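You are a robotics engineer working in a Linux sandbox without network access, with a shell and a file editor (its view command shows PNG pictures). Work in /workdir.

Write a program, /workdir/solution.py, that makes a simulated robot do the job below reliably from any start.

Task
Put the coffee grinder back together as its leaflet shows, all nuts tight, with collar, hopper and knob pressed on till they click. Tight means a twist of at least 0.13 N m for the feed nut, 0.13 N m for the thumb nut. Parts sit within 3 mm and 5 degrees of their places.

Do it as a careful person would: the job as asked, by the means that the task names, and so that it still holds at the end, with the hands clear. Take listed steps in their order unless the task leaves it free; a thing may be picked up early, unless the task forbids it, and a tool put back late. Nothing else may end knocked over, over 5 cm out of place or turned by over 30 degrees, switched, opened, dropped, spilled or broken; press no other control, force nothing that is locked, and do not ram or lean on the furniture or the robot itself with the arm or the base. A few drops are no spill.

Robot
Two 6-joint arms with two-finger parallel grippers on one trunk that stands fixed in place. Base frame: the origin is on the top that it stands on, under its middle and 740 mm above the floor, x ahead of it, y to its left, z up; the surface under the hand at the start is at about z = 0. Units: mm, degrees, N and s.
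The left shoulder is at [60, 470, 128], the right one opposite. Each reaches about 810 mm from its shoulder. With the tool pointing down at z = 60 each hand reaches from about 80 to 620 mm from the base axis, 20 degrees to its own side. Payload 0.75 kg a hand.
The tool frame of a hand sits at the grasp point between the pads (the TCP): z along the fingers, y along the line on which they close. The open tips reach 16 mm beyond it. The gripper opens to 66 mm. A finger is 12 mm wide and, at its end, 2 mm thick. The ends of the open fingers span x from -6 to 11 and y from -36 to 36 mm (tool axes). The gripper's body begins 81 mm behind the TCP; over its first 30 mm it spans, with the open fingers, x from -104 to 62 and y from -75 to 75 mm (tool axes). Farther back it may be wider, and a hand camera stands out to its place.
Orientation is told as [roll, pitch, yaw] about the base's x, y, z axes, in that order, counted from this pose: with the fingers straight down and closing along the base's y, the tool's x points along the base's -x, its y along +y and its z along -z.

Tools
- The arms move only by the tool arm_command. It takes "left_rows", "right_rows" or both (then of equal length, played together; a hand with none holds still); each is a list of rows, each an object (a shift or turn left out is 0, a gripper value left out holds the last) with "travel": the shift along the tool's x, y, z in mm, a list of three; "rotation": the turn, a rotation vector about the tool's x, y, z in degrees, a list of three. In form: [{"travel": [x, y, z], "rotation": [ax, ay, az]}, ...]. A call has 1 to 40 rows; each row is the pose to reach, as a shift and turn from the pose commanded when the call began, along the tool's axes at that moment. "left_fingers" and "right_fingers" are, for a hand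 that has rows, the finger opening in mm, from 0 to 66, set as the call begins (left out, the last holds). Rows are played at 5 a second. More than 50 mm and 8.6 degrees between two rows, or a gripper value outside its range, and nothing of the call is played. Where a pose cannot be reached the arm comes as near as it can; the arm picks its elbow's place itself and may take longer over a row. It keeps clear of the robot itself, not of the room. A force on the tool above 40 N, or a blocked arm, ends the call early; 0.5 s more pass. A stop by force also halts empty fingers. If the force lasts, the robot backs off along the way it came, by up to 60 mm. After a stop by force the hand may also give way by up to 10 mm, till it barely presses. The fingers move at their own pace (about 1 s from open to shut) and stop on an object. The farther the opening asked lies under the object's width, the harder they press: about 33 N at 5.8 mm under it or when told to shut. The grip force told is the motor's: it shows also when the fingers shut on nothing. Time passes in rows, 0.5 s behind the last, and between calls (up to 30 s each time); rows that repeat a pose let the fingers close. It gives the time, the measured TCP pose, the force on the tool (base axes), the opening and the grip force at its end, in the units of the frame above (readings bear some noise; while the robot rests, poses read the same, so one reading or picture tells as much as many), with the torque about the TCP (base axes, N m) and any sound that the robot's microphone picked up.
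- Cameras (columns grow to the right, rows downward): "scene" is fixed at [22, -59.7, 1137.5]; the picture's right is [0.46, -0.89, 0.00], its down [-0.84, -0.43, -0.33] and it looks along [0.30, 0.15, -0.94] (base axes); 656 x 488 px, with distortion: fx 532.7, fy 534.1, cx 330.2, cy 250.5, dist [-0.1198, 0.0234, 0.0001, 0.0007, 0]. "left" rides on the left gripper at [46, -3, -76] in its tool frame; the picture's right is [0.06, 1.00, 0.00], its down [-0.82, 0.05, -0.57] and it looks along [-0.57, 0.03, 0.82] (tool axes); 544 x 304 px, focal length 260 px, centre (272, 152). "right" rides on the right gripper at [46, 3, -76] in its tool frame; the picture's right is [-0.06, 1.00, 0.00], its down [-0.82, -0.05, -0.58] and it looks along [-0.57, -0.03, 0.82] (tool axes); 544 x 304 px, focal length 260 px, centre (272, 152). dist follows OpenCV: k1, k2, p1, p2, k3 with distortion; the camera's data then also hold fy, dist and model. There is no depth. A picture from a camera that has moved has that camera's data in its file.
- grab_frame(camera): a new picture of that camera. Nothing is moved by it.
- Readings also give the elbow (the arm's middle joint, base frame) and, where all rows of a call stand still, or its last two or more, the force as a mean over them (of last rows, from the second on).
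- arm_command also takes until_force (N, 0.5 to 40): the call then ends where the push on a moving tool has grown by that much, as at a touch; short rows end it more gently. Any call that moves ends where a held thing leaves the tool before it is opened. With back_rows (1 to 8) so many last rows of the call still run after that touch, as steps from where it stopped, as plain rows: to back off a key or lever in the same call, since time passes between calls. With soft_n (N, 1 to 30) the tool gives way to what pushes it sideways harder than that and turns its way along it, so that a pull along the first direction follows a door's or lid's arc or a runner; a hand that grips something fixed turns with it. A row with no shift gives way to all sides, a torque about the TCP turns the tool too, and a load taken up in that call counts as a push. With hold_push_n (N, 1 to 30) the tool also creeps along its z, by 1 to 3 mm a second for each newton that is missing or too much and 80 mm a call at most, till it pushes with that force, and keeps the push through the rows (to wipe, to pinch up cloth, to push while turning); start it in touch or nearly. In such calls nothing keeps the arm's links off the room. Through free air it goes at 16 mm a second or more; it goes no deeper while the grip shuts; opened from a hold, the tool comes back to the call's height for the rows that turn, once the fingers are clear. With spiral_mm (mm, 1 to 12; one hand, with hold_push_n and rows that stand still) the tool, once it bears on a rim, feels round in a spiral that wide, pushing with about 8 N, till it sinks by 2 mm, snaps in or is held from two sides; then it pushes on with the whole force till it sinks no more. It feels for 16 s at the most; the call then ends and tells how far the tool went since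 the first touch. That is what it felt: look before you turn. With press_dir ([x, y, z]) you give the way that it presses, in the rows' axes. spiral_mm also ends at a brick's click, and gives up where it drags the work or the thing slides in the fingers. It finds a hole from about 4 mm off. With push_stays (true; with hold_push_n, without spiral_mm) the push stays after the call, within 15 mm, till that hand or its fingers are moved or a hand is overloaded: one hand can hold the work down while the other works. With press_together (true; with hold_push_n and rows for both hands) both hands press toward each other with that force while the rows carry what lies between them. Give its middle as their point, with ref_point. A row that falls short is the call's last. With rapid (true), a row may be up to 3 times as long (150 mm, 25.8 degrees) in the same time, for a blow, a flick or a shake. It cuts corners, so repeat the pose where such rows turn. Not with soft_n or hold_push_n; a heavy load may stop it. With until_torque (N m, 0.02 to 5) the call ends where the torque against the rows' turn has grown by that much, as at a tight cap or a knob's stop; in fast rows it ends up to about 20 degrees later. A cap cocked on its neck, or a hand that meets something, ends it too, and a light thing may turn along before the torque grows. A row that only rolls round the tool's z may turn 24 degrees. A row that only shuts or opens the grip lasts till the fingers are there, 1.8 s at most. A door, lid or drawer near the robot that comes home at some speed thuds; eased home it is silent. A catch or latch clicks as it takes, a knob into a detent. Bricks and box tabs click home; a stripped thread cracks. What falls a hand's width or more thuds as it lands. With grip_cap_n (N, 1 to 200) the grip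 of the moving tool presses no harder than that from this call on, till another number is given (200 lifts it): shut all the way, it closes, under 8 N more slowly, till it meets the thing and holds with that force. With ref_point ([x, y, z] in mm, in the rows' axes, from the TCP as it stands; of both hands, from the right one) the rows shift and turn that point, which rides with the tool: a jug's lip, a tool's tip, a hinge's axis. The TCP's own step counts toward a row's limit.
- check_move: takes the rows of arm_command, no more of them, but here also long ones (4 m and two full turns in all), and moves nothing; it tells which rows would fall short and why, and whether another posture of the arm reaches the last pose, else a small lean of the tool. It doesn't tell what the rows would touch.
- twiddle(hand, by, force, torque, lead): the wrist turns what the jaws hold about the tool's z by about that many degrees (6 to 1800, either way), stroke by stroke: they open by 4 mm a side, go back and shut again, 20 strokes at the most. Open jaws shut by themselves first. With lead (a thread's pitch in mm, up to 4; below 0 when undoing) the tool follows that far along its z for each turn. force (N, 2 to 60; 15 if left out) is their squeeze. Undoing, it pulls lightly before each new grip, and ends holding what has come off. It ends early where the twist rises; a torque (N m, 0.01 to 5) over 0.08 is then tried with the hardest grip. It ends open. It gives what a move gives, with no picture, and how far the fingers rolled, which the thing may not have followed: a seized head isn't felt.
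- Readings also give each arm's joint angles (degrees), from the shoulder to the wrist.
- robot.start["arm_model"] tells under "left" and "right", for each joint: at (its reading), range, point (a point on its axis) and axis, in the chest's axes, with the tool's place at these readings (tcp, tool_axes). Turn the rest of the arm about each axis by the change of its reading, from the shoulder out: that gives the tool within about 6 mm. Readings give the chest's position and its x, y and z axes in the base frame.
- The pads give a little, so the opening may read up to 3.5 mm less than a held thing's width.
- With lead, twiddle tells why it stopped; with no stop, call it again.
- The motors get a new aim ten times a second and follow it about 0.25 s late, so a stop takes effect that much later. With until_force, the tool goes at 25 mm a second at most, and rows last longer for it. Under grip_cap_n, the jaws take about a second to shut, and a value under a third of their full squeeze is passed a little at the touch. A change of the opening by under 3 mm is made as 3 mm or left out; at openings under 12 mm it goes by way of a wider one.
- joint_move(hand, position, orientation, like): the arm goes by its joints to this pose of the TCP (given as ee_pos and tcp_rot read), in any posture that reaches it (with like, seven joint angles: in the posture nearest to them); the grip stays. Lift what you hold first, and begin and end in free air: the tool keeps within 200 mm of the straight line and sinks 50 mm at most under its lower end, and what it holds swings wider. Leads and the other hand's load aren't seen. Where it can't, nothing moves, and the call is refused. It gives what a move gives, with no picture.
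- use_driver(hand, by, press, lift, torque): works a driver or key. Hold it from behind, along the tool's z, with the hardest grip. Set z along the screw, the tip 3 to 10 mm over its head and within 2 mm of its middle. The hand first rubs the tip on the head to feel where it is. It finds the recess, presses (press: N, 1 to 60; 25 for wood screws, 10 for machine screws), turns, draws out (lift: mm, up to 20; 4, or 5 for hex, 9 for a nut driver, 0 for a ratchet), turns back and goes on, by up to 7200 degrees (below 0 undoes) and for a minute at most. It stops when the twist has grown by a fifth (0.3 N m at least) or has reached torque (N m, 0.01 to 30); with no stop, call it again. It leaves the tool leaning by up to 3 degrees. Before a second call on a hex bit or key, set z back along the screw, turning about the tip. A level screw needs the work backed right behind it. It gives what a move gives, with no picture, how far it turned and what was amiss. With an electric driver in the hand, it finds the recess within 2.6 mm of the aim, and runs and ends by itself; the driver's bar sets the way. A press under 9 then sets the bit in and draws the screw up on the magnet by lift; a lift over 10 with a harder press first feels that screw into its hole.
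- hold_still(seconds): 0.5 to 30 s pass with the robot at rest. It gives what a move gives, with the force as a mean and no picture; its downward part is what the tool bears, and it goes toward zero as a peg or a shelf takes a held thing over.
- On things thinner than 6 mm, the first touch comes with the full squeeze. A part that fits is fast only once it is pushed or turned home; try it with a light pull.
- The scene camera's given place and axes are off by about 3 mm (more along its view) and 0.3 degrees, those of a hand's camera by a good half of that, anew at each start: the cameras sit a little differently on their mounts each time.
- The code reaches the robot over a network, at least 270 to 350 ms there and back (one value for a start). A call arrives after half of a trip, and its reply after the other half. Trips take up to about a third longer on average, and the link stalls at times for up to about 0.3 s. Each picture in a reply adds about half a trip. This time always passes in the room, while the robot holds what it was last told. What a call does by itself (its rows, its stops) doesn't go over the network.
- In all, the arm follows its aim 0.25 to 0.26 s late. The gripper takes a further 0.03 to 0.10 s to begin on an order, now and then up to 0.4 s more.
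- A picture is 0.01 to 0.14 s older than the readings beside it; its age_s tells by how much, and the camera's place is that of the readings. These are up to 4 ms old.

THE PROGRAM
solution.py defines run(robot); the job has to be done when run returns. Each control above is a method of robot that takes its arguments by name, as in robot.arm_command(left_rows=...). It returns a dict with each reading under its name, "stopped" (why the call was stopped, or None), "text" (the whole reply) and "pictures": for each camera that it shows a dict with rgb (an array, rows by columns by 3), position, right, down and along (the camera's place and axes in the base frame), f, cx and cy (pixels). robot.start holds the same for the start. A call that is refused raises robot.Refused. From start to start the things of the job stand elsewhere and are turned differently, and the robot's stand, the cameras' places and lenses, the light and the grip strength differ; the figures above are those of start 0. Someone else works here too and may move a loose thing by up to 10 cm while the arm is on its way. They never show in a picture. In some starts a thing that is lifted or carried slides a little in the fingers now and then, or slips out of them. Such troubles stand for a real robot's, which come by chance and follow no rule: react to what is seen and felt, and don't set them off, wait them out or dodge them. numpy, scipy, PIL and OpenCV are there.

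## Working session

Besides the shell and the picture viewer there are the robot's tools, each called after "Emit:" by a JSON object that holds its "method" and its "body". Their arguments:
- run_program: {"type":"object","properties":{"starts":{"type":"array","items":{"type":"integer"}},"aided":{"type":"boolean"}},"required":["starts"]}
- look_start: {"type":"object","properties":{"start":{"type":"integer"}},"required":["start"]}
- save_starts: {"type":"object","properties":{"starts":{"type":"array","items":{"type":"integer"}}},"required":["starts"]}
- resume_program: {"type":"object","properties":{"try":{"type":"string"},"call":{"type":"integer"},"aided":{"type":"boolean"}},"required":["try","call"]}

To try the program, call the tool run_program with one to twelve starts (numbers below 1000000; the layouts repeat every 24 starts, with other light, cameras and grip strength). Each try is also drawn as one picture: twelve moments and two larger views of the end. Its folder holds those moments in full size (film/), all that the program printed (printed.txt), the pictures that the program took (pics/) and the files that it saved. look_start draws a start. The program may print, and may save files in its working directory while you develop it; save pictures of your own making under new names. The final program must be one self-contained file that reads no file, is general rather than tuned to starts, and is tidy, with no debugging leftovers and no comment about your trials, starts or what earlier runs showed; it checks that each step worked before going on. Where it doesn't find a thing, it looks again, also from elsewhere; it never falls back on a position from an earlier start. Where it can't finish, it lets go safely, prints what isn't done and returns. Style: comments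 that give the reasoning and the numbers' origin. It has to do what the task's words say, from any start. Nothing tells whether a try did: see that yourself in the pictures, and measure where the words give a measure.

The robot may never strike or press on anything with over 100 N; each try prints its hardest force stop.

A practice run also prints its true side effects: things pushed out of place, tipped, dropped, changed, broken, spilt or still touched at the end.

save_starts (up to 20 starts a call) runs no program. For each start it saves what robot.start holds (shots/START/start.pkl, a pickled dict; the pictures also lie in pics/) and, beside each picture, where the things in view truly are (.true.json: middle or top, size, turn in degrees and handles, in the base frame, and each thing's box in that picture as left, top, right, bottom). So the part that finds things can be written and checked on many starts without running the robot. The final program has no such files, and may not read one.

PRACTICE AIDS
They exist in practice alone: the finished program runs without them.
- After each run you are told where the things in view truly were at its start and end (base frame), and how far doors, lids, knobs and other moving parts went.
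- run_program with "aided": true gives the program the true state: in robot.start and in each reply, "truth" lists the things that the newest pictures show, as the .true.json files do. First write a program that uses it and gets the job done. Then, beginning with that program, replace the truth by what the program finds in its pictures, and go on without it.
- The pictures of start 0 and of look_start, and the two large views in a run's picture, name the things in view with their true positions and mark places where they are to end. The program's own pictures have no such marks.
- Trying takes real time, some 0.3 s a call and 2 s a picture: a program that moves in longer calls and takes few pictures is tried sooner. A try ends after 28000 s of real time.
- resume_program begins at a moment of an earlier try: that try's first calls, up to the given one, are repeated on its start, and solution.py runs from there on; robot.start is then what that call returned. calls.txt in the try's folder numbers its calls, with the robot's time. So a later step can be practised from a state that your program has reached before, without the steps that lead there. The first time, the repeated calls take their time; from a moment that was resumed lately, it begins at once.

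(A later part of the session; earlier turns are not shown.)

```bash
cd /workdir; cat src/f_parts.py src/g_find.py
```

```text
# --------------------------------------------------------------------- parts
# All sizes were measured by fitting these outlines to close pictures from several sides.
# A part's frame has its origin under its foot, as it stands in the grinder. The grinder's
# frame lies on the table under the tower's axis, with x to its front.

PLATE_TOP, CHAMBER_FLOOR, TOWER_TOP, STUD_TOP, SHAFT_TOP = 14.0, 125.0, 143.0, 175.0, 155.0
STUDS = [tuple(42 * level(a)[:2]) for a in (60, 180, 300)]
SOCKET, PIN, BRACKET, CUP_MARK = (98, -58), (98, 58), (78, 0), (90, 0)
PLATE_MIDDLE, PLATE_HALF = np.array([34.25, 0, 0]), np.array([90.25, 76])
PLATE_CORNERS = [PLATE_MIDDLE + (*PLATE_HALF * signs, PLATE_TOP)
                 for signs in ((-1, -1), (1, -1), (1, 1), (-1, 1))]
BASE = Shape(
    (0, 0, [(0, PLATE_TOP), (52, PLATE_TOP), (52, 125), (52, TOWER_TOP), (28.8, TOWER_TOP),
            (28.8, CHAMBER_FLOOR), (3.6, CHAMBER_FLOOR), (3.6, TOWER_TOP), (2.2, TOWER_TOP),
            (2.2, SHAFT_TOP), (0, SHAFT_TOP)]),
    *[(*stud, rod(2.9, TOWER_TOP, STUD_TOP)) for stud in STUDS],
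    (*SOCKET, ring(10.1, 14.1, PLATE_TOP, 31.7)), (*PIN, rod(2.6, PLATE_TOP, 25)),
    (*BRACKET, ring(11.2, 17, 113, 121)),
    (*CUP_MARK, [(25.3, PLATE_TOP), (26.9, PLATE_TOP)]),
    lines=zip(PLATE_CORNERS, PLATE_CORNERS[1:] + PLATE_CORNERS[:1]))

# The base as an obstacle: the chamber's wall is a ring of posts.
BASE_CYLINDERS = (
    [(0, 0, 52, 0, CHAMBER_FLOOR), (0, 0, 3.6, 0, SHAFT_TOP), (*SOCKET, 14.1, 0, 31.7),
     (*PIN, 2.6, 0, 25), (*BRACKET, 17, 113, 121), (52, 0, 11, 110, 138)]
    + [(*40.4 * level(a)[:2], 11.6, 0, TOWER_TOP) for a in range(0, 360, 15)]
    + [(*stud, 2.9, 0, STUD_TOP) for stud in STUDS])

# Redness, blueness and brightness, as logarithms over the table's; measured.
COLOURS = {"brass": (0.2, -0.75, -0.4), "red": (0.85, -0.07, -0.4), "steel": (0, 0.02, -0.1),
           "black": (0, 0.02, -0.8), "blue": (-0.23, 0.38, -0.55), "cream": (0.05, -0.11, -0.1),
           "wood": (0.22, -0.19, -0.55), "orange": (0.6, -0.69, -0.33)}


class Kind:
    """A sort of part: its shape and colour, where the fingers take it (height on its
    axis, and its width there) and where in the grinder each of that sort belongs."""

    def __init__(self, name, outline, colour, grip, seats, more=()):
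        self.name, self.colour = name, np.array(COLOURS[colour])
        hue = self.colour[:2] if np.linalg.norm(self.colour[:2]) > 0.25 else None
        self.shape = Shape((0, 0, outline), *more, hue=hue)
        self.grip_height, self.grip_width = grip
        self.seats = [upright(*seat) for seat in seats]
        self.round = not more
        self.rests = self.find_rests()

    def find_rests(self):
        """The tilts (0 upright, 180 upside down) at which it stays lying: where its centre
        of mass is lower than at the tilts round about."""
        corners = np.array(self.shape.pieces[0][2], float)
        inside = np.array([(r, z) for r in np.arange(0.25, 36, 0.5) for z in np.arange(0.25, 70, 0.5)
                           if cv2.pointPolygonTest(corners.astype(np.float32), (r, z), False) > 0])
        self.centre = np.average(inside[:, 1], weights=inside[:, 0])
        t = np.radians(np.arange(-1, 182))[:, None]
        high = (corners[:, 0] * np.abs(np.sin(t)) + (self.centre - corners[:, 1]) * np.cos(t)).max(1)
        return np.flatnonzero((high[1:-1] < high[:-2]) & (high[1:-1] < high[2:])).tolist()


WASHER = Kind("thrust washer", ring(4.2, 12.7, 0, 8), "brass", (6.2, 25.4), [(0, 0, CHAMBER_FLOOR)])
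CARRIER = Kind("burr carrier", [(4.1, 0), (26, 0), (26, 3.6), (8.1, 3.6), (8.1, 12.4), (4.1, 12.4)],
               "red", (9.6, 16.2), [(0, 0, 133)])
BURR = Kind("lower burr", [(9.3, 0), (24, 0), (24, 8), (9.3, 7.5)],
            "steel", (6.4, 48), [(0, 0, 136.6)])
FEED_NUT = Kind("feed nut", [(0, 0), (11.3, 0), (11.3, 2.6), (9.4, 2.6), (9.4, 21), (4.9, 25.2),
                             (0, 25.2)], "black", (13.5, 18.8), [(0, 0, 145.4)])
SPRING = Kind("die spring", ring(4, 5.8, 0, 14.5), "blue", (9.5, 11.6),
              [(*stud, TOWER_TOP) for stud in STUDS])
HOLDER = Kind("upper burr holder", [(12.8, 0), (23, 0), (23, 12), (35.9, 12), (35.9, 18.6),
                                    (17.9, 19), (17.9, 34), (12.8, 34)],
              "black", (26.5, 35.8), [(0, 0, 146)],
              [(*stud, ring(3.5, 10.1, 12, 18.6)) for stud in STUDS])
THUMB_NUT = Kind("thumb nut", [(3.8, 0), (7.4, 0), (7.4, 13), (9.6, 15), (9.6, 26.8), (0, 26.8),
                               (0, 10), (3.8, 10)],
                 "brass", (21, 19.4), [(*stud, 164.6) for stud in STUDS])
COLLAR = Kind("grind collar", ring(18.4, 26.7, 0, 12.5), "red", (8.5, 53.4), [(0, 0, 165)])
HOPPER = Kind("hopper", [(9, 0), (12.4, 0), (12.4, 6.5), (30, 27.2), (30, 59.5), (26.7, 59.5),
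                         (26.7, 30), (20.8, 30), (9, 7.5)], "cream", (48, 60), [(0, 0, 174)])
GUARD = Kind("bean guard", [(0, 0), (25.5, 0), (25.5, 2.6), (5.1, 7.2), (5.1, 21.7), (0, 21.7)],
             "steel", (15, 10.2), [(0, 0, 204)])
LID = Kind("hopper lid", [(0, 0), (25.1, 0), (25.1, 5.7), (30.4, 5.7), (30.4, 10.7), (28.9, 12.3),
                          (7.4, 15.8), (7.4, 17.8), (10, 17.8), (10, 26.7), (8, 28.8), (0, 28.8)],
           "wood", (22.5, 20), [(0, 0, 227.8)])
BRUSH = Kind("brush", [(0, 0), (8.9, 0), (8.9, 37), (6.9, 40), (6.9, 48.5), (8.3, 66), (0, 66)],
             "wood", (31, 17.8), [(*SOCKET, PLATE_TOP)])
KNOB = Kind("knob", [(0, 0), (12.8, 0), (12.8, 16.7), (11.1, 19), (0, 19)],
            "orange", (11, 25.6), [(*PIN, PLATE_TOP)])
SPOUT = Kind("spout", [(0, 0), (9.4, 0), (9.4, 25.7), (14, 25.7), (14, 39.6), (12, 41.6), (0, 41.6)],
             "brass", (34, 28), [(*BRACKET, 95.3)])
CUP = Kind("dosing cup", [(0, 0), (25.5, 0), (26.9, 1.6), (26.9, 54.7), (25.8, 54.7), (25.8, 3.8),
                          (24.3, 2.3), (0, 2.3)], "steel", (38, 53.8), [(*CUP_MARK, PLATE_TOP)])
# In the leaflet's order.
KINDS = (WASHER, CARRIER, BURR, FEED_NUT, SPRING, HOLDER, THUMB_NUT, COLLAR, HOPPER, GUARD, LID,
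         BRUSH, KNOB, SPOUT, CUP)
NUTS = (FEED_NUT, THUMB_NUT)
# How far above its seat a part has to start, to be clear of what it goes over or into.
ENTRY = {WASHER: 30, CARRIER: 22, BURR: 18.4, FEED_NUT: 9.6, SPRING: 32, HOLDER: 23.6,
         THUMB_NUT: 10.4, COLLAR: 15, HOPPER: 6, GUARD: 29.5, LID: 5.7, BRUSH: 17.7, KNOB: 11,
         SPOUT: 25.7, CUP: 7}
PITCH = 1.1  # of the threads, from how fast a nut sinks

# ------------------------------------------------------------ finding things


class Thing:
    """A part somewhere in the room."""

    def __init__(self, kind, T):
        self.kind, self.shape, self.pose = kind, kind.shape, T

    @property
    def middle(self):
        return apply(self.pose, [0, 0, self.shape.height / 2])

    @property
    def tilt(self):
        return angle_between(self.pose[:3, 2], UP)

    @property
    def screen(self):
        return self.shape, self.pose

    def overlaps(self, other):
        return (np.linalg.norm((self.middle - other.middle)[:2])
                < 0.8 * (self.shape.radius + other.shape.radius))

    def cylinders(self):
        """Upright cylinders round it."""
        if self.tilt < 10:
            return self.shape.cylinders(self.pose)
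        points = apply(self.pose, self.shape.rims[0])
        return [(*self.middle[:2], np.hypot(*(points - self.middle)[:, :2].T).max(),
                 points[:, 2].min(), points[:, 2].max())]


class Grinder:
    """The base with what has been put on it; the parts' poses are in its own frame."""

    def __init__(self, T):
        self.pose, self.parts, self.shape = T, [], BASE

    @property
    def screen(self):
        return self.shape, self.pose

    def add(self, part):
        self.parts.append(part)
        x, y, z = part.pose[:3, 3]
        pieces = [(x + dx, y + dy, np.add(outline, [0, z])) for dx, dy, outline in part.shape.pieces]
        self.shape = Shape(*self.shape.pieces, *pieces, lines=BASE.lines)

    def solids(self, T=None):
        T = self.pose if T is None else T
        cylinders = [(*apply(T, [x, y, 0])[:2], *rest) for x, y, *rest in BASE_CYLINDERS]
        for part in self.parts:
            cylinders += part.shape.cylinders(T @ part.pose)
        return Solids(cylinders, [(T @ pose(PLATE_MIDDLE), (*PLATE_HALF, PLATE_TOP))])


def resting(kind, where, tilt=0, yaw=0.0):
    """The pose of a part on the table with its middle over a point, its axis tilted by
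    that much from upright toward the yaw."""
    T = pose(R=rot_z(np.radians(yaw)) @ rot_y(np.radians(tilt)))
    middle = apply(T, [0, 0, kind.shape.height / 2])
    return shifted(T, [where[0] - middle[0], where[1] - middle[1],
                       -apply(T, kind.shape.rims[0])[:, 2].min()])


class TableMap:
    """The table seen from above, fused from many pictures: what sticks up or shines in one
    is outvoted by the others. It holds colours (over the table's own) and edge density."""

    CELL = 3.0

    def __init__(self, views):
        self.xs, self.ys = np.arange(-30, 700, self.CELL), np.arange(-480, 780, self.CELL)
        cells = np.stack(np.meshgrid(self.xs, self.ys, [6.0], indexing="ij"), -1)[:, :, 0]
        self.cells = cells
        layers = np.full((len(views), *cells.shape[:2], 4), np.nan, np.float32)
        for layer, view in zip(layers, views):
            uv, depth = view.project(cells)
            seen = (view.sees(uv.reshape(-1, 2), 4).reshape(depth.shape) & (depth > 50)
                    & (np.linalg.norm(cells - view.eye, axis=2) < 580))
            if seen.sum() > 50:
                colour = sample(view.smooth, uv)[seen]
                white = np.median(colour, 0)
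                busy = cv2.GaussianBlur(np.linalg.norm(view.grain, axis=2), (0, 0), 2.5)
                layer[seen] = np.column_stack([colour / white, sample(busy, uv)[seen]])
        layers.sort(axis=0)
        self.count = np.isfinite(layers[..., 0]).sum(0)

        def quantile(share):
            rank = (self.count * share).astype(int)[None, :, :, None]
            return np.nan_to_num(np.take_along_axis(layers, rank, 0)[0])

        r, g, b = np.log(quantile(0.5)[..., :3] + 0.05).transpose(2, 0, 1)
        self.bright, self.yellow, self.hue = (r + g + b) / 3, r - b, np.dstack([r - g, b - g])
        self.busy = quantile(0.3)[..., 3]

    def disc(self, radius):
        size = 2 * int(radius / self.CELL) + 1
        return cv2.getStructuringElement(cv2.MORPH_ELLIPSE, (size, size))

    def taken(self):
        """Cells with something on them: edges, and the small holes among these."""
        mask = (self.busy > 0.17).astype(np.uint8)
        _, labels, stats, _ = cv2.connectedComponentsWithStats(1 - mask, connectivity=4)
        return mask | (stats[labels, cv2.CC_STAT_AREA] * self.CELL ** 2 < 3000)

    def blobs(self):
        """Middles and radii of the round lumps in what is taken."""
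        depth = cv2.GaussianBlur(cv2.distanceTransform(self.taken(), cv2.DIST_L2, 5), (0, 0), 1)
        peaks = np.argwhere((depth >= cv2.dilate(depth, self.disc(9))) & (depth > 1.2))
        found = []
        for i, j in sorted(peaks, key=lambda p: -depth[tuple(p)]):
            if all(np.linalg.norm(self.cells[i, j] - other) > 14 for other, _ in found):
                found.append((self.cells[i, j], (depth[i, j] + 0.5) * self.CELL))
        return found

    def room(self):
        """The tape's y, and what stands round the job's side of the table."""
        band = (self.xs > 200) & (self.xs < 480)
        tape = self.ys[np.convolve(np.median(self.yellow[band], 0), np.ones(6), "same").argmax()]
        # The left wall is brighter than the shadow at its foot.
        profile = np.median(self.bright[band], 0)
        wall = self.ys[((np.roll(profile, -4) - profile) * (self.ys > 480))[:-4].argmax()]
        # The leaflets' white feet share one line.
        white = (self.bright > 0.17) & (self.yellow < 0.4) & (self.ys < wall)
        row = ((np.roll(white, -3, 0) & ~white).sum(1) * (self.xs > 400))[:-6].argmax() + 2
        feet = cv2.morphologyEx(white[row + 1:row + 5].any(0).astype(np.uint8), cv2.MORPH_CLOSE,
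                                np.ones((13, 1))).ravel()
        front = self.xs[row]
        boxes = [(pose((300, wall + 100, 400)), (900, 100, 900)),
                 (pose((front + 295, 0, 400)), (100, 900, 900)),  # the back wall
                 (pose((550, tape - 370, 0)), (400, 300, 170))]  # the other job's things
        for a, b in np.flatnonzero(np.diff(np.r_[0, feet, 0])).reshape(-1, 2):
            if (b - a) * self.CELL > 75 or a == 0:
                # A leaflet is 300 mm tall and leans back by 30 degrees.
                foot = pose((front, (self.ys[a] + self.ys[b - 1]) / 2, 0), rot_y(np.radians(28)))
                boxes.append((foot @ pose((60, 0, 150)), (60, (b - a) * self.CELL / 2 + 6, 155)))
        return tape, Solids(STAND, boxes)

    def plate(self):
        """Middle and turn of the best dark oblong of the plate's size. Its border counts
        most, as the tower hides part of the rest."""
        mask = ((self.bright < -0.4) & (self.count > 1)).astype(np.float32)
        for shoulder in SHOULDER.values():
            mask[np.linalg.norm((self.cells - shoulder)[..., :2], axis=2) < 125] = 0
        ticks = np.arange(-45, 46) * self.CELL
        flat = np.stack(np.meshgrid(ticks, ticks, indexing="ij"), -1)
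        best = -np.inf, None, None
        for yaw in range(0, 180, 3):
            out = (np.abs(flat @ rot_z(np.radians(yaw))[:2, :2]) - PLATE_HALF).max(2)
            kernel = np.select([out < -15, out < 0, out < 15], [0.2, 1.0, -1.0])
            score = cv2.filter2D(mask, -1, kernel, borderType=cv2.BORDER_CONSTANT)
            best = max(best, (score.max(), self.cells.reshape(-1, 3)[score.argmax()], yaw),
                       key=lambda b: b[0])
        return best[1:]


def best_views(views, point, radius, screens, count):
    """The nearest pictures that show the place round a point."""
    ball = point + radius * np.vstack([np.eye(3)[:2], -np.eye(3)[:2], UP])
    ranked = []
    for view in views:
        uv, depth = view.project(ball)
        shows = view.sees(uv) & (depth > 40)
        for shape, T in screens:
            if shows.any():
                shows &= np.isinf(shape.hits(apply(inv(T), view.eye), apply(inv(T), ball)))
        if shows.sum() >= 3:
            ranked.append((np.linalg.norm(view.eye - point) / shows.sum(), view))
    return [view for _, view in sorted(ranked, key=lambda r: r[0])[:count]]


def off_colour(kind, T, views):
    """How far a part's pixels are from its colour; 1 is as far as light and gleam take them."""
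    colours = [np.ones((1, 3))]
    for view in views:
        uv, _ = view.project(apply(T, kind.shape.body))
        uv = uv[view.sees(uv)]
        if len(uv):
            colours.append(sample(view.smooth, uv[None])[0] / view.arm.white)
    r, g, b = np.log(np.vstack(colours) + 0.05).T
    off = np.median([r - g, b - g, (r + g + b) / 3], axis=1) - kind.colour
    return np.hypot(np.hypot(*off[:2]) / (0.04 + 0.25 * np.hypot(*kind.colour[:2])), off[2] / 0.4)


def find_base(table, views, shape):
    middle, yaw = table.plate()
    near = best_views(views, middle + 60 * UP, 70, (), 10)
    if not near:
        raise Failed("the grinder's base is not to be seen")
    poses = [upright(*middle[:2], 0, yaw + back + k) @ pose(-PLATE_MIDDLE)
             for back in (0, 180) for k in (-6, -3, 0, 3, 6)]
    T, score = search(shape, poses, near, grid(21, 3))
    if score < 0.2:
        raise Failed("the grinder's base is not to be seen")
    return fit(shape, T, near, (5, 5, 0, 0, 0, 2))[0]


def identify(kind, point, tilts, views, screens):
    """The best pose of such a part round a point, and how well edges and colour suit."""
    shape = kind.shape
    # The map is that of the table's level, so a tall thing's lump lies off its foot.
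    shifts = grid(8 + 0.3 * shape.height, 1.5 if shape.radius < 20 else 2)
    poses = [resting(kind, point, tilt, yaw) for tilt in tilts
             for yaw in (range(0, 360, 15) if tilt % 180 else [0] if kind.round else range(0, 120, 10))]
    T, score = search(shape, poses, views, shifts, screens)
    return T, score - 0.2 * max(off_colour(kind, T, views) - 1, 0)


def find_parts(table, lumps, wanted, views, screens, fallen=False):
    """Share the lumps out among the wanted kinds so that they match best in sum."""
    sites = []  # per place, each kind's (score, pose) there
    for point, radius in lumps:
        near = best_views(views, point + 5 * UP, 0.7 * radius, screens, 6)
        hues = table.hue[np.linalg.norm(table.cells - point, axis=2) < radius]
        for kind in dict.fromkeys(wanted) if near else ():
            shape = kind.shape
            # Blur and shadow make a lump about 8 mm wider than its thing.
            suits = fallen or abs(radius - 8 - shape.radius) < 7 + 0.25 * shape.height
            if suits and (shape.hue is None or (hues @ shape.hue).max() > 0.15 * shape.hue @ shape.hue):
                tilts = kind.rests if fallen else [90] if kind is THUMB_NUT else [0]
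                T, score = identify(kind, point, tilts, near, screens)
                if score > 0.25:
                    sites.append((score, Thing(kind, T)))
    # Matches that overlap are rivals for one place, that of the best of them.
    places, scores, things = [], np.zeros((len(sites) + 1, len(wanted))), {}
    for score, thing in sorted(sites, key=lambda m: -m[0]):
        row = next((i for i, other in enumerate(places) if thing.overlaps(other)), len(places))
        if row == len(places):
            places.append(thing)
        for column, kind in enumerate(wanted):
            if kind is thing.kind and score > scores[row, column]:
                scores[row, column], things[row, column] = score, thing
    return [things[pair] for pair in zip(*linear_sum_assignment(-scores)) if pair in things]


def refine(arms, views, base, things):
    """Better the arms' errors, and the things' poses with them, from the edges of things
    whose shapes are known and which rest on the table."""
    items = [base] + things
    own = len(ERROR_SPREAD)
    spread = np.tile(ERROR_SPREAD, len(arms))
    x = np.concatenate([arm.errors for arm in arms])
    for reach in (4, 3, 2, 1.5, 1.5):
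        slopes = []
        for nudge in 1e-3 * np.eye(own):
            set_all_errors(arms, views, x + np.tile(nudge, len(arms)))
            slopes.append([view.camera for view in views])
        set_all_errors(arms, views, x)
        # The unknowns: the errors, then each thing's shift in x and y and its turn about z.
        H = np.diag(np.r_[spread, np.full(3 * len(items), 20.0)] ** -2.0)
        g = np.r_[-x / spread ** 2, np.zeros(3 * len(items))]
        for view, nudged in zip(views, np.swapaxes(slopes, 0, 1)):
            moves = nudged @ inv(view.camera)
            first = own * arms.index(view.arm)
            for k, item in enumerate(items):
                at = item.pose[:3, 3]
                if np.linalg.norm(view.eye - at) > 480:
                    continue
                rows = edge_rows(view, item.shape, item.pose, reach, [base.screen] if k else [])
                if len(rows) < 15 or rows[:, 7].mean() < 0.4:
                    continue
                h, b, _ = normal_equations(rows[:, :6], *rows[:, 6:].T, reach, np.repeat([1.5, 0.3], 3))
                # However sharp, a picture is no surer than the arm's pose: 0.3 mm, 0.08 degrees.
                damp = np.linalg.inv(np.eye(6) / 3 + h * np.repeat([0.3, 0.08], 3) ** 2)
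                h, b = damp @ h, damp @ b
                M = np.zeros((6, len(g)))
                M[:3, first:first + own] = -(moves[:, :3] @ np.r_[at, 1] - at).T / 1e-3
                M[3:, first:first + own] = -turn_of(moves[:, :3, :3]).T / 1e-3
                M[[0, 1, 5], len(x) + 3 * k + np.arange(3)] = 1
                weight = 1 / (1 + b @ np.linalg.solve(h + 0.01 * np.eye(6), b) / 12)
                H += weight * M.T @ h @ M
                g += weight * M.T @ b
        step = np.linalg.solve(H, g)
        x = x + step[:len(x)]
        for item, (dx, dy, yaw) in zip(items, step[len(x):].reshape(-1, 3)):
            item.pose = pose(item.pose[:3, 3] + [dx, dy, 0], turn(yaw * UP) @ item.pose[:3, :3])
    set_all_errors(arms, views, x)
```

```bash
cd /workdir; cat src/h_plan.py src/i_job.py
```

```text
# ------------------------------------------------------------------ planning

GRIP = np.array([3.7, 0.0, 13.0])  # the middle of the pads, 3 mm from their tips
NUT_GRIP = np.array([0.0, 0.0, 13.0])  # a nut has to lie on the axis that the wrist turns round
NO_LOAD = np.zeros((0, 4))


def merit(arm, poses, solids, width, enough=10.0):
    """How well the hand suits in all these poses, or -inf where it doesn't fit at all.

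    Room counts up to enough; a stretched elbow or a joint near its end counts against it.
    """
    worst = np.inf
    for T in poses:
        q = arm.solve(T)
        if q is None:
            return -np.inf
        # The bigger balls stand for parts whose shape is known less well.
        balls = arm.balls(q, width, NO_LOAD) * [1, 1, 1, 1.3]
        gap = solids.gaps(balls).min()
        if gap < 0 or (balls[:, 2] - balls[:, 3]).min() < 0.3:
            return -np.inf
        cramped = np.maximum(15 - np.degrees(np.minimum(q - LOWEST, HIGHEST - q)), 0).sum()
        twisted = np.degrees(abs(q[3]) + 0.3 * abs(q[5]))
        worst = min(worst, min(gap, enough) - 0.2 * cramped - 0.02 * twisted)
    return worst


class Grasp:
    """A way to take a thing: the hand's yaw and lean, and the point on the thing's axis."""

    def __init__(self, thing, yaw, lean, height, width):
        self.thing, self.yaw, self.lean, self.height, self.width = thing, yaw, lean, height, width
        self.first_yaw = heading(thing.pose[:3, 2])
        self.opening = min(66.0, width + 16)

    @property
    def tool(self):
        """The hand's pose; it follows the thing as that is measured anew."""
        thing, yaw = self.thing, self.yaw
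        if 20 < thing.tilt < 160:
            yaw += wrap(heading(thing.pose[:3, 2]) - self.first_yaw, 180)
        R = tool_axes(yaw, self.lean)
        on_axis = thing.kind in NUTS and thing.tilt < 20 and not self.lean
        return pose(apply(thing.pose, [0, 0, self.height]) - R @ (NUT_GRIP if on_axis else GRIP), R)

    @property
    def hold(self):
        """The thing's pose in the hand."""
        return inv(self.tool) @ self.thing.pose

    def backed(self, by=None):
        """The hand drawn back along its fingers; by default to where it takes its last look."""
        return self.tool @ pose((0, 0, -(by or 40 + self.thing.shape.height - self.height)))


def grasps(arm, thing, solids):
    """The ways in which the arm can take a loose thing, the best first."""
    kind, shape = thing.kind, thing.shape
    leans = (0, 12, -12, 24, -24, 36, -36, 45, 54)
    if thing.tilt < 20:
        ways = [(yaw, kind.grip_height, kind.grip_width) for yaw in range(0, 360, 15)]
    else:
        along = heading(thing.pose[:3, 2])
        ways = ([(along + k, kind.grip_height, kind.grip_width) for k in (0, 180)]
                + [(along + k, shape.height / 2, shape.height) for k in (90, 270)])
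    found = []
    for (yaw, height, width), lean in itertools.product(ways, leans):
        grasp = Grasp(thing, yaw, lean, height, width)
        poses = [grasp.tool, grasp.backed(20), grasp.backed()]
        grasp.merit = merit(arm, poses, solids, grasp.opening)
        if grasp.merit == -np.inf and arm.solve(poses[0]) is not None:
            grasp.opening = min(66.0, width + 7)
            grasp.merit = merit(arm, poses, solids, grasp.opening) - 6
        if grasp.merit > -np.inf:
            grasp.merit -= 0.1 * abs(lean)
            found.append(grasp)
    return sorted(found, key=lambda g: -g.merit)


def best_spin(arm, goal, hold, spins, way_in, solids, width):
    """Of a goal's spins about the upright, the one at which the hand suits best, on the
    way in and at its end. Returns its merit and the goal so spun."""
    best = -np.inf, None
    for spin in spins:
        spun = pose(goal[:3, 3], turn(spin * UP) @ goal[:3, :3])
        tool = spun @ inv(hold)
        best = max(best, (merit(arm, [shifted(tool, by) for by in way_in], solids, width), spun),
                   key=lambda b: b[0])
    return best


def best_pair(options, rate):
    """The grasp that suits best together with what is to follow; rate tells that from a hold.

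    Returns the sum of both merits, the grasp and what rate gave.
    """
    best, known = (-np.inf, None, None), {}
    for grasp in options:
        hold = grasp.hold
        # A round thing is held alike whenever its axis lies alike in the hand.
        key = tuple(np.round(hold[:3, 2 if grasp.thing.kind.round else slice(3)].ravel(), 1))
        if key not in known and grasp.merit + 10 > best[0]:
            known[key] = rate(hold, grasp.width)
            best = max(best, (grasp.merit + known[key][0], grasp, known[key][1]), key=lambda b: b[0])
    return best


def load_of(shape, hold):
    """A held shape as balls in the tool frame."""
    points = apply(hold, shape.rims[0][::3])
    return np.column_stack([points, np.ones(len(points))])


def aligned(goal, hold, tool, round_part=True):
    """A goal pose of a held part, spun about its own axis so that the hand is turned as in
    that pose of the tool. A part with three ears may be spun by thirds only."""
    M = goal[:3, :3].T @ tool[:3, :3] @ hold[:3, :3]
    spin = np.degrees(np.arctan2(M[1, 0] - M[0, 1], M[0, 0] + M[1, 1]))
    return goal @ upright(0, 0, 0, spin if round_part else spin - wrap(spin, 120))


def way_in(kind, grinder):
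    """Places on a part's way to its seat, as shifts from there, the nearest first."""
    if kind is CUP:  # the spout hangs over its place
        return [0 * UP, 11 * UP, 11 * UP + 45 * grinder.pose[:3, 0]]
    # The fingers don't fit between the burr and the chamber's wall: it falls the last 4 mm.
    first = 4 if kind is BURR else 0
    # The collar and the hopper come in over the thumb nuts.
    last = {COLLAR: 36, HOPPER: 27}.get(kind, ENTRY[kind] + 11)
    return np.outer([first, last / 2, last], UP)

# ------------------------------------------------------------------- the job

# Where the hands look from, and their turn and lean there: five ways at each station show
# the whole table and bring out every joint's error.
STATIONS = {"left": ((250, 440), (430, 300), (180, 240), (290, 100)),
            "right": ((280, -280), (400, -170), (190, -150))}
GLANCES = ((-120, 5), (-65, -15), (-10, 10), (45, -12), (100, 12))
PARKS = {"left": pose((250, 410, 310), tool_axes(0)), "right": pose((250, -470, 310), tool_axes(0))}
# Till the room has been seen: everything under 200 mm, and the nearest that walls may be.
UNSEEN = Solids(STAND, [(pose((300, 0, 100)), (300, 700, 100)),
                        (pose((300, 675, 400)), (900, 100, 900)),
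                        (pose((810, 0, 400)), (100, 900, 900))])


class Lost(Failed):
    """A part isn't where it was thought to be."""


class Job:
    def __init__(self, robot):
        self.arms = [Arm(robot, side) for side in ("left", "right")]
        self.left, self.right = self.arms
        self.room, self.grinder, self.loose = UNSEEN, None, []

    def solids(self, without=None):
        around = self.room + Solids([c for thing in self.loose if thing is not without
                                     for c in thing.cylinders()])
        return around + self.grinder.solids() if self.grinder else around

    def park(self, arm):
        if np.linalg.norm(arm.tool[:3, 3] - PARKS[arm.side][:3, 3]) > 40:
            arm.travel(PARKS[arm.side], self.solids(), 66)

    def use(self, arm):
        """Only one arm at a time works over the table."""
        for other in self.arms:
            if other is not arm:
                self.park(other)

    # ---- looking

    def survey(self):
        views, solids = [], self.solids()
        for arm, mirror in ((self.right, 1), (self.left, -1)):
            self.use(arm)
            for k, station in enumerate(STATIONS[arm.side]):
                outward = heading(station - SHOULDER[arm.side][:2])
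                for turned, lean in GLANCES[::1 if k % 2 else -1]:
                    for height in (270, 310):
                        T = pose((*station, height), tool_axes(outward + mirror * turned, lean))
                        q = arm.solve(T)
                        if q is not None and arm.gap(q, solids, 66) > 15:
                            arm.travel(T, solids, 66)
                            views.append(arm.look())
                            break
        return views

    def missing(self):
        """The kinds of the parts that are neither in the grinder nor known on the table."""
        wanted = [kind for kind in KINDS for _ in kind.seats]
        for thing in self.grinder.parts + self.loose:
            wanted.remove(thing.kind)
        return wanted

    def find(self, table, views, fallen):
        """Look for the missing parts among the lumps that nothing known accounts for."""
        known = self.solids()
        lumps = [(point, radius) for point, radius in table.blobs()
                 if known.gaps(np.array([[*point, 0]]))[0] > 5 and radius < 70
                 and point[1] > self.tape - 60]
        self.loose += find_parts(table, lumps, self.missing(), views, [self.grinder.screen], fallen)

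    def begin(self):
        views = self.survey()
        for arm in self.arms:
            own = [view for view in views if view.arm is arm]
            seat_camera(arm, own)
            arm.white = np.median([np.median(view.rgb[view.free > 0], 0) for view in own], 0)
        calibrate(self.arms, views)
        table = TableMap(views)
        self.tape, self.room = table.room()
        self.grinder = Grinder(find_base(table, views, BASE))
        self.find(table, views, False)
        refine(self.arms, views, self.grinder, self.loose)

    def look_again(self):
        """Survey the table anew, for what has been moved or has fallen."""
        views = self.survey()
        table, screens = TableMap(views), [self.grinder.screen]
        self.grinder.pose = find_base(table, views, self.grinder.shape)
        for thing in list(self.loose):
            near = best_views(views, thing.middle, thing.shape.radius, screens, 6)
            score = near and search(thing.shape, [thing.pose], near, grid(3, 1), screens)[1]
            if near and (score < 0.3 or off_colour(thing.kind, thing.pose, near) > 2.5):
                note("gone", thing.kind.name, score)
                self.loose.remove(thing)
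        count = len(self.loose)
        self.find(table, views, True)
        for thing in self.loose[count:]:
            note("found", thing.kind.name, thing.middle, thing.tilt)

    def locate(self, thing, view, reach=6):
        """Measure a loose thing anew in a close picture."""
        screens = [self.grinder.screen] + [
            other.screen for other in self.loose
            if other is not thing and np.linalg.norm(other.middle - thing.middle) < 120]
        poses = [thing.pose]
        if thing.tilt > 20 or not thing.kind.round:
            yaws = [-10, -5, 0, 5, 10] + [170, 180, 190] * (thing.tilt > 20)
            poses = [pose(thing.middle, turn(yaw * UP)) @ shifted(thing.pose, -thing.middle)
                     for yaw in yaws]
        T, score = search(thing.shape, poses, [view], grid(reach, 1), screens)
        T, share, _ = fit(thing.shape, T, [view], (2, 2, 0.3, 0, 0, 4), screens)
        note("locate", thing.kind.name, score, share, T[:3, 3] - thing.pose[:3, 3],
             off_colour(thing.kind, T, [view]), view=view, items=[(thing.shape, T)])
        if score < 0.25 or share < 0.45:
            raise Lost(f"the {thing.kind.name} is not where it was")
        thing.pose = T

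    def locate_grinder(self, view, screens=()):
        grinder = self.grinder
        T, score = search(grinder.shape, [grinder.pose], [view], grid(5, 1), screens)
        T, share, error = fit(grinder.shape, T, [view], (2, 2, 0.5, 0, 0, 1), screens)
        note("grinder", score, share, T[:3, 3] - grinder.pose[:3, 3],
             heading(T[:, 0]) - heading(grinder.pose[:, 0]), error[[0, 1, 2, 5]],
             view=view, items=[(grinder.shape, T)] + list(screens), screens=screens)
        grinder.pose = T

    def measure_hold(self, view, kind, hold):
        """Where a part sits in the hand. The pads keep it in their middle plane, but it may
        slide along them and swing about the line between them."""
        axes = view.tool[:3, :3]
        pivot = apply(view.tool, GRIP)
        start = view.tool @ hold
        poses = [pose(pivot, turn(k * axes[:, 1])) @ shifted(start, -pivot) for k in (0, -4, 4)]
        T, score = search(kind.shape, poses, [view], grid(3, 0.5, axes.T[:1].repeat(2, 0) * [[1], [0]]))
        T, share, error = fit(kind.shape, T, [view], (2, 0.5, 1, 1, 3, 1.5), axes=axes)
        new = inv(view.tool) @ T
        note("hold", kind.name, score, share, new[:3, 3] - hold[:3, 3],
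             turn_of(new[:3, :3] @ hold[:3, :3].T), error, view=view, items=[(kind.shape, T)])
        return new

    # ---- taking and setting down

    def take(self, arm, grasp):
        """Pick a loose thing up. Returns its pose in the hand."""
        thing = grasp.thing
        self.use(arm)
        arm.travel(grasp.backed(), self.solids(), grasp.opening)
        self.locate(thing, arm.look())
        arm.line(grasp.backed(12))
        arm.settle(grasp.backed(12), GRIP, 1.5, 3.0, 2.0, 2)
        arm.line(grasp.tool, pace=0.3)
        arm.settle(grasp.tool, GRIP, 1.0, 0.9, 2.0, 3)
        arm.fingers(0)
        note("shut", arm.width, grasp.width, inv(grasp.tool)[:3] @ arm.tool[:, 3])
        if not -4 < arm.width - grasp.width < 2.5:
            self.let_go(arm, grasp.opening, grasp.backed()[:3, 3] - arm.tool[:3, 3])
            raise Lost(f"the fingers did not close on the {thing.kind.name}")
        hold = inv(arm.tool) @ thing.pose
        hold[1, 3] -= apply(hold, [0, 0, grasp.height])[1]
        self.loose.remove(thing)
        arm.load = load_of(thing.shape, hold)
        arm.line(shifted(arm.tool, 30 * UP), pace=0.4)
        return self.measure_hold(arm.look(), thing.kind, hold)

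    def lower(self, arm, tool, beyond=5.0):
        """Lower the hand toward a pose till it is there or rests on something. Its command
        leads by 10 mm at most, which makes some 8 N. Returns the height that is left."""
        left, resting_for = (arm.tool - tool)[2, 3], 0
        while resting_for < 2 and left > 0.3 - beyond:
            arm.line(shifted(tool, max(left - 10, -beyond) * UP), pace=0.3, strain=0)
            before, left = left, (arm.tool - tool)[2, 3]
            note("lower", (arm.tool - tool)[:3, 3], arm.force)
            resting_for = resting_for + 1 if before - left < 0.7 else 0
            if resting_for and left < 1.5:
                break
        return left

    def let_go(self, arm, opening, way_out):
        arm.relax()
        arm.fingers(opening)
        arm.load = NO_LOAD
        arm.line(shifted(arm.tool, way_out), pace=0.4)

    def spots(self, arm, thing, solids):
        """Bare places that both this arm and the left one reach well, the best first."""
        points = np.array([(x, y, 15, 0) for x in range(90, 480, 10) for y in range(-150, 560, 10)])
        room = solids.gaps(points) - thing.shape.radius
        own, left = (np.linalg.norm(points[:, :2] - SHOULDER[side][:2], axis=1)
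                     for side in (arm.side, "left"))
        good = (np.minimum(room, 70) - 0.25 * np.maximum(own - 470, 0) - 0.4 * np.maximum(left - 470, 0)
                - 0.5 * np.maximum(260 - left, 0)
                - 0.03 * np.linalg.norm(points[:, :2] - thing.middle[:2], axis=1))
        found = []
        for k in np.argsort(-good):
            if room[k] > 20 and left[k] < 545 and all(
                    np.linalg.norm(points[k, :2] - other) > 45 for other, _ in found):
                found.append((points[k, :2], 0.1 * (good[k] - 70)))
                if len(found) == 5:
                    break
        return found

    def stage(self, thing, keep_clear=Solids()):
        """Stand a thing where the left hand can take it straight from above. Where no hand can
        stand it up at once, it is laid where that will be easy."""
        solids = self.solids(thing)
        for tilt in (0, 90) if thing.tilt > 20 else (0,):
            plans = []
            for arm in self.arms:
                spots = self.spots(arm, thing, solids + keep_clear)

                def rate(hold, width):
                    best = -np.inf, None
                    for spot, bonus in spots:
                        goal = resting(thing.kind, spot, tilt, heading(spot - SHOULDER["left"][:2]))
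                        spins = (-20, 0, 20, 160, 180, 200) if tilt else range(0, 360, 20)
                        good, goal = best_spin(arm, goal, hold, spins, np.outer([0, 30], UP),
                                               solids, width + 10)
                        best = max(best, (good + bonus, goal), key=lambda b: b[0])
                    return best

                plans.append((*best_pair(grasps(arm, thing, solids), rate), arm))
            good, grasp, goal, arm = max(plans, key=lambda p: p[0])
            if grasp:
                break
        else:
            raise Failed(f"no hand can bring the {thing.kind.name} nearer")
        note("stage", thing.kind.name, arm.side, good, grasp.yaw, grasp.lean, grasp.width, goal[:3, 3], tilt)
        planned = grasp.hold
        hold = self.take(arm, grasp)
        arm.travel(shifted(goal @ inv(planned), 25 * UP), self.solids())
        hold = self.measure_hold(arm.look(), thing.kind, hold)
        tool = aligned(goal, hold, arm.tool) @ inv(hold)
        arm.line(shifted(tool, 6 * UP), pace=0.4)
        arm.settle(shifted(tool, 6 * UP), GRIP, 2.0, 3.0, 1.5, 2)
        self.lower(arm, tool, 2.5)
        thing.pose = shifted(goal, (arm.tool - tool)[:3, 3] * [1, 1, 0])
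        self.let_go(arm, min(66, grasp.width + 10), -45 * arm.tool[:3, 2])
        self.loose.append(thing)

    # ---- the leaflet's steps

    def fetch(self, kind, seat):
        """Take a part of that kind in the left hand, in a way that suits its seat.

        Returns its pose in the hand and the hand's pose at the seat.
        """
        arm, goal = self.left, self.grinder.pose @ seat
        for _ in range(4):
            things = [thing for thing in self.loose if thing.kind is kind]
            plans = [(-np.inf, None, None)]
            for thing in (thing for thing in things if thing.tilt < 20):
                solids = self.solids(thing)
                options = [g for g in grasps(arm, thing, solids) if not (kind in NUTS and g.lean)]
                plans.append(best_pair(options, lambda hold, width: best_spin(
                    arm, goal, hold, range(0, 360, 10 if kind.round else 120), way_in(kind, self.grinder),
                    solids, width + 4)))
            good, grasp, spun = max(plans, key=lambda p: p[0])
            if grasp:
                note("fetch", kind.name, good, grasp.yaw, grasp.lean, grasp.merit,
                     heading(spun[:, 0]) - heading(goal[:, 0]))
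                tool = spun @ inv(grasp.hold)
                return self.take(arm, grasp), tool
            self.stage(min(things, key=lambda t: (t.tilt > 20, np.linalg.norm(t.middle - SHOULDER["left"]))))
        raise Failed(f"the {kind.name} can't be taken so that it can be put in")

    def sight(self, kind, seat, hold, tool):
        """Measure the held part and the grinder in one picture, so that what the arm is off by
        cancels. Returns the hold, and the hand's pose that seats the part."""
        view = self.left.look()
        hold = self.measure_hold(view, kind, hold)
        self.locate_grinder(view, [(kind.shape, view.tool @ hold)])
        return hold, aligned(self.grinder.pose @ seat, hold, tool, kind.round) @ inv(hold)

    def hover(self, kind, seat):
        arm = self.left
        hold, tool = self.fetch(kind, seat)
        arm.travel(shifted(tool, way_in(kind, self.grinder)[-1]), self.solids())
        return self.sight(kind, seat, hold, tool)

    def insert(self, kind, seat, hold, tool):
        arm, entry = self.left, ENTRY[kind]
        over = shifted(tool, (entry + 4) * UP)
        arm.line(over, pace=0.4)
        arm.settle(over, hold[:3, 3], 0.6, 2.5, 1.0)
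        note("over", (arm.tool - tool)[:3, 3], turn_of(arm.tool[:3, :3] @ tool[:3, :3].T))
        if kind is BURR:
            return self.lower(arm, shifted(tool, 4 * UP), 0)
        return self.lower(arm, tool)

    def inspect(self, kind, seat, view):
        """Where a part is seen to be, in the grinder's frame, and how sure that is."""
        grinder = self.grinder
        self.locate_grinder(view, [(kind.shape, grinder.pose @ seat)])
        T, score = search(kind.shape, [grinder.pose @ shifted(seat, z * UP) for z in (0, 2, 4, 7, 10)],
                          [view], grid(2, 0.5), [grinder.screen])
        T, share, error = fit(kind.shape, T, [view], (1, 1, 2, 2, 2, 1), [grinder.screen])
        T = inv(grinder.pose) @ T
        note("inspect", kind.name, score, share, T[:3, 3] - seat[:3, 3], angle_between(T[:3, 2], UP),
             error, view=view, items=[(kind.shape, grinder.pose @ T)], screens=[grinder.screen])
        return T, share

    def screw(self, kind, seat, height):
        """Run down the nut that the hand holds on its thread, that high over its seat, and
        tighten it."""
        arm, nut = self.left, (self.grinder.pose @ seat)[:3, 3]

        def grip_anew(at, point):
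            arm.relax()
            arm.fingers(kind.grip_width + 9)
            arm.load = NO_LOAD
            arm.roll(at, 22)
            R = tool_axes(heading(-arm.tool[:3, 0]))
            T = pose(nut + (max(height, 0) + kind.grip_height) * UP - R @ point, R)
            arm.settle(T, point, 0.8, 1.5, 1.5)
            arm.fingers(0)
            note("grip", inv(T)[:3] @ arm.tool[:, 3], arm.width)

        arm.line(arm.tool, strain=arm.strain_for(-3 * UP, nut))
        for _ in range(16):
            before = np.degrees(arm.q[5])
            seated = arm.roll(160, 16, until_torque=0.14)
            height -= PITCH * (np.degrees(arm.q[5]) - before) / 360
            note("stroke", np.degrees(arm.q[5]) - before, height, seated, arm.reply["left_torque"][2])
            if seated:
                # Off their middle the pads squeeze the nut out before the twist is reached.
                grip_anew(-50, GRIP)
                if arm.roll(50, 3, GRIP, until_torque=0.18):
                    return
            grip_anew(-160, NUT_GRIP)
        raise Failed(f"the {kind.name} does not get tight")

    def put_in(self, kind, seat):
        arm = self.left
        hold, tool = self.hover(kind, seat)
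        mark(self, "hover", hold=hold, tool=tool)
        left = self.insert(kind, seat, hold, tool)
        mark(self, "touch", hold=hold, tool=tool, left=left)
        if kind in NUTS:
            self.screw(kind, seat, left)
        self.let_go(arm, min(66, kind.grip_width + 4), 45 * UP)
        arm.fingers(66)
        self.inspect(kind, seat, arm.look())
        self.grinder.add(Thing(kind, seat))
        mark(self, "seated")
```

```bash
cd /workdir; cat dev/dbg.py dev/rec.py dev/m.py dev/build.py dev/lg.sh dev/show.py dev/t_det.py; ls runs pics shots
```

```text
"""Development helpers: notes, overlays, checkpoints."""
import sys,pickle,io,os,json,time;sys.path.insert(0,'/workdir/dev')
import prog
from prog import *
from rec import Rec
from PIL import Image
np.set_printoptions(precision=1,suppress=True,linewidth=200)
class G: robot=None;log=None
def fmt(a):
    if isinstance(a,(float,np.floating)): return f'{a:.2f}'
    if isinstance(a,np.ndarray): return '['+' '.join(f'{x:.1f}' for x in a.ravel())+']'
    return str(a)
def draw(view,items,screens=(),k=2):
    im=cv2.resize(view.rgb,None,fx=k,fy=k,interpolation=cv2.INTER_CUBIC)
    if im.mean()<100: im=(255*(im/255.)**0.7).astype(np.uint8)
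    for i,((sh,T),col) in enumerate(zip(items,[(0,255,0),(255,0,255),(0,255,255)]*9)):
        _,uv,n=outline_in(view,sh,T,screens if i==0 else ())
        for p in (uv+.5)*k-.5: cv2.circle(im,tuple(np.round(p*8).astype(int)),6,col,-1,cv2.LINE_AA,3)
    return im[::-1,::-1]
def note(*a,view=None,items=(),screens=(),show=False):
    line=f'{G.robot.n} '+' '.join(map(fmt,a))
    if show or G.loud: print(line)
    G.log.write(line+'\n');G.log.flush()
    if view is not None: Image.fromarray(draw(view,items,screens)).save(f'n{G.robot.n:04d}_{a[0]}.jpg',quality=88)
class P(pickle.Pickler):
    def persistent_id(s,o):
        if isinstance(o,Kind): return KINDS.index(o)
        if isinstance(o,Rec): return 'robot'
class U(pickle.Unpickler):
    def persistent_load(s,i): return G.robot if i=='robot' else KINDS[i]
def dump(o,f):
    with open(f,'wb') as h: P(h).dump(o)
def undump(f): return U(open(f,'rb')).load()
def mark(job,name,**extra):
    dump((job,extra),f'ck{G.robot.n:04d}.pkl');note('MARK',name)
def setup(robot,loud=False):
    G.robot=Rec(robot);G.log=open('log.txt','w');G.loud=loud;prog.note=note;prog.mark=mark;return G.robot
def resume(run,n):
    job,extra=undump(f'/workdir/runs/{run}/ck{n:04d}.pkl');G.robot.n=n
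    for t in job.loose: t.shape=t.kind.shape
    return job,extra
def steps(job,upto=None):
    todo=[(k,s) for k in KINDS for s in k.seats][len(job.grinder.parts):]
    for kind,seat in todo:
        if kind is upto: return
        for k in range(3):
            try: job.put_in(kind,seat);break
            except Lost as e: note('LOST',e,show=True);job.look_again();mark(job,'again')
"""Recording wrapper round the robot (development only)."""
import numpy as np
class Rec:
    def __init__(s,robot):
        s._r=robot;s.n=0;s.Refused=robot.Refused;s.start=robot.start;s.f=open('replies.txt','w')
    def __getattr__(s,name):
        if name.startswith('_'): raise AttributeError(name)
        f=getattr(s._r,name)
        def call(**k):
            r=f(**k);s.n+=1
            if name!='grab_frame':
                s.f.write(f"--- {s.n} {name} { {a:(len(b) if a.endswith('rows') else b) for a,b in k.items()} }\n{r['text']}\n");s.f.flush()
            return r
        return call
    def __getstate__(s): return {'n':s.n}
    def __setstate__(s,d): s.__dict__.update(d)
import sys
from PIL import Image, ImageDraw
def mont(files,out='/tmp/a.png',cols=2,scale=1,rot=0,crop=None,label=True):
    ims=[]
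    for f in files:
        i=Image.open(f).convert('RGB') if isinstance(f,str) else Image.fromarray(f)
        if rot: i=i.rotate(rot)
        if crop: i=i.crop(crop)
        i=i.resize((int(i.width*scale),int(i.height*scale)),Image.BICUBIC)
        if label and isinstance(f,str): ImageDraw.Draw(i).text((2,2),f.split('/')[-1],fill=(255,255,0))
        ims.append(i)
    w=max(i.width for i in ims);h=max(i.height for i in ims)
    rows=(len(ims)+cols-1)//cols
    M=Image.new('RGB',(w*cols,h*rows))
    for k,i in enumerate(ims): M.paste(i,((k%cols)*w,(k//cols)*h))
    M.save(out)
import glob
src=''.join(open(f).read() for f in sorted(glob.glob('/workdir/src/*.py')))
open('/workdir/dev/prog.py','w').write(src+'\n\ndef note(*a,**k): pass\n')
#!/bin/bash
# lg.sh RUN [grep pattern]
grep -E "${2:-.}" /workdir/runs/$1*/log.txt
from common import *
from m import mont
def overlay(v,items,size=260,pad=1.25,screens=(),draw=True,centre=None,half=None):
    """crop round the first item, zoomed, upright"""
    sh,T=items[0]
    uv=v.project(apply(T,sh.rims[0]))[0];c=(uv.max(0)+uv.min(0))/2 if centre is None else np.array(centre,float);h=half or np.ptp(uv,axis=0).max()/2*pad+3
    k=size/2/h;M=np.array([[-k,0,size/2+k*c[0]],[0,-k,size/2+k*c[1]]])
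    im=cv2.warpAffine(v.rgb,M,(size,size),flags=cv2.INTER_CUBIC)
    m=im.mean()
    if m<90: im=(255*(im/255.)**0.65).astype(np.uint8)
    if draw:
      for (sh,T),col in zip(items,[(0,255,0),(255,0,255),(0,255,255)]*9):
        _,uv,n=outline_in(v,sh,T,screens)
        for p in uv@M[:,:2].T+M[:,2]: cv2.circle(im,tuple(np.round(p*8).astype(int)),7,col,-1,cv2.LINE_AA,3)
    return im
def load(run): return pickle.load(open(f'/workdir/runs/{run}/views.pkl','rb'))
from show import *
NAMES={'bean hopper':HOPPER,'speed knob':KNOB,'grounds spout':SPOUT,'cleaning brush':BRUSH};NAMES.update({k.name:k for k in KINDS})
def resid(F,TR):
    A=[];B=[]
    for f in F:
        c=[o['centre'][:2] for o in TR if NAMES.get(o['name']) is f.kind and np.linalg.norm(f.middle[:2]-o['centre'][:2])<15]
        if c and f.kind is not HOLDER: A.append(f.middle[:2]);B.append(c[0])
    A=np.array(A);B=np.array(B,float);A-=A.mean(0);B-=B.mean(0);u,_,vt=np.linalg.svd(A.T@B);return len(A),np.sqrt(((A@u@vt-B)**2).sum(1).mean()).round(2)
if __name__=='__main__':
  for s in map(int,sys.argv[1:]):
    arms,V,P,TR=pickle.load(open(f'/tmp/sv{s}.pkl','rb'));t=time.time()
    for a in arms.values(): a.white=np.median([np.median(v.rgb[v.free>0],0) for v in V if v.arm is a],0)
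    M=TableMap(V);tape,S=M.room();B=find_base(M,V)
    S=S+B.solids()
    L=[(p,r) for p,r in M.blobs() if S.gaps(np.array([[*p,0]]))[0]>5 and p[1]>tape-60]
    F=find_parts(M,L,[k for k in KINDS for _ in k.seats],V,[B.screen]);t1=time.time()-t
    r0=resid(F,TR);refine(list(arms.values()),V,B,F)
    print(s,len(L),len(F),round(t1),round(time.time()-t-t1),r0,resid(F,TR),'unknown',[(int(p[0]),int(p[1]),int(r)) for p,r in L if r>14 and min(np.linalg.norm(p[:2]-f.middle[:2])-f.shape.radius for f in F)>12])
    o=[]
    for f in sorted(F,key=lambda f:KINDS.index(f.kind)):
        W=best_views(V,f.middle,f.shape.radius,[B.screen],6);T,sh,e=fit(f.shape,f.pose,W,(1,1,2,0,0,3),[B.screen]);o.append(f'{sh:.1f}/{T[2,3]-f.pose[2,3]:.1f}')
    print('   ',*o)
pics:

runs:
002_start1
003_start0
004_start0
005_start0
005_start24
005_start48
006_start3
007_start3
008_start1
009_start3
010_start4
010_start5
011_start5
012_start5
013_start5
014_start5
015_start0
015_start1
015_start12
015_start2
015_start3
015_start6
015_start7
015_start9
016_start0
017_start0
018_start0
019_start0
020_start0
021_start0
022_start0
023_start0
024_start0
025_start0
026_start0

shots:
0
1
10
11
12
13
14
15
16
17
18
19
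2
3
4
5
6
7
8
9
```

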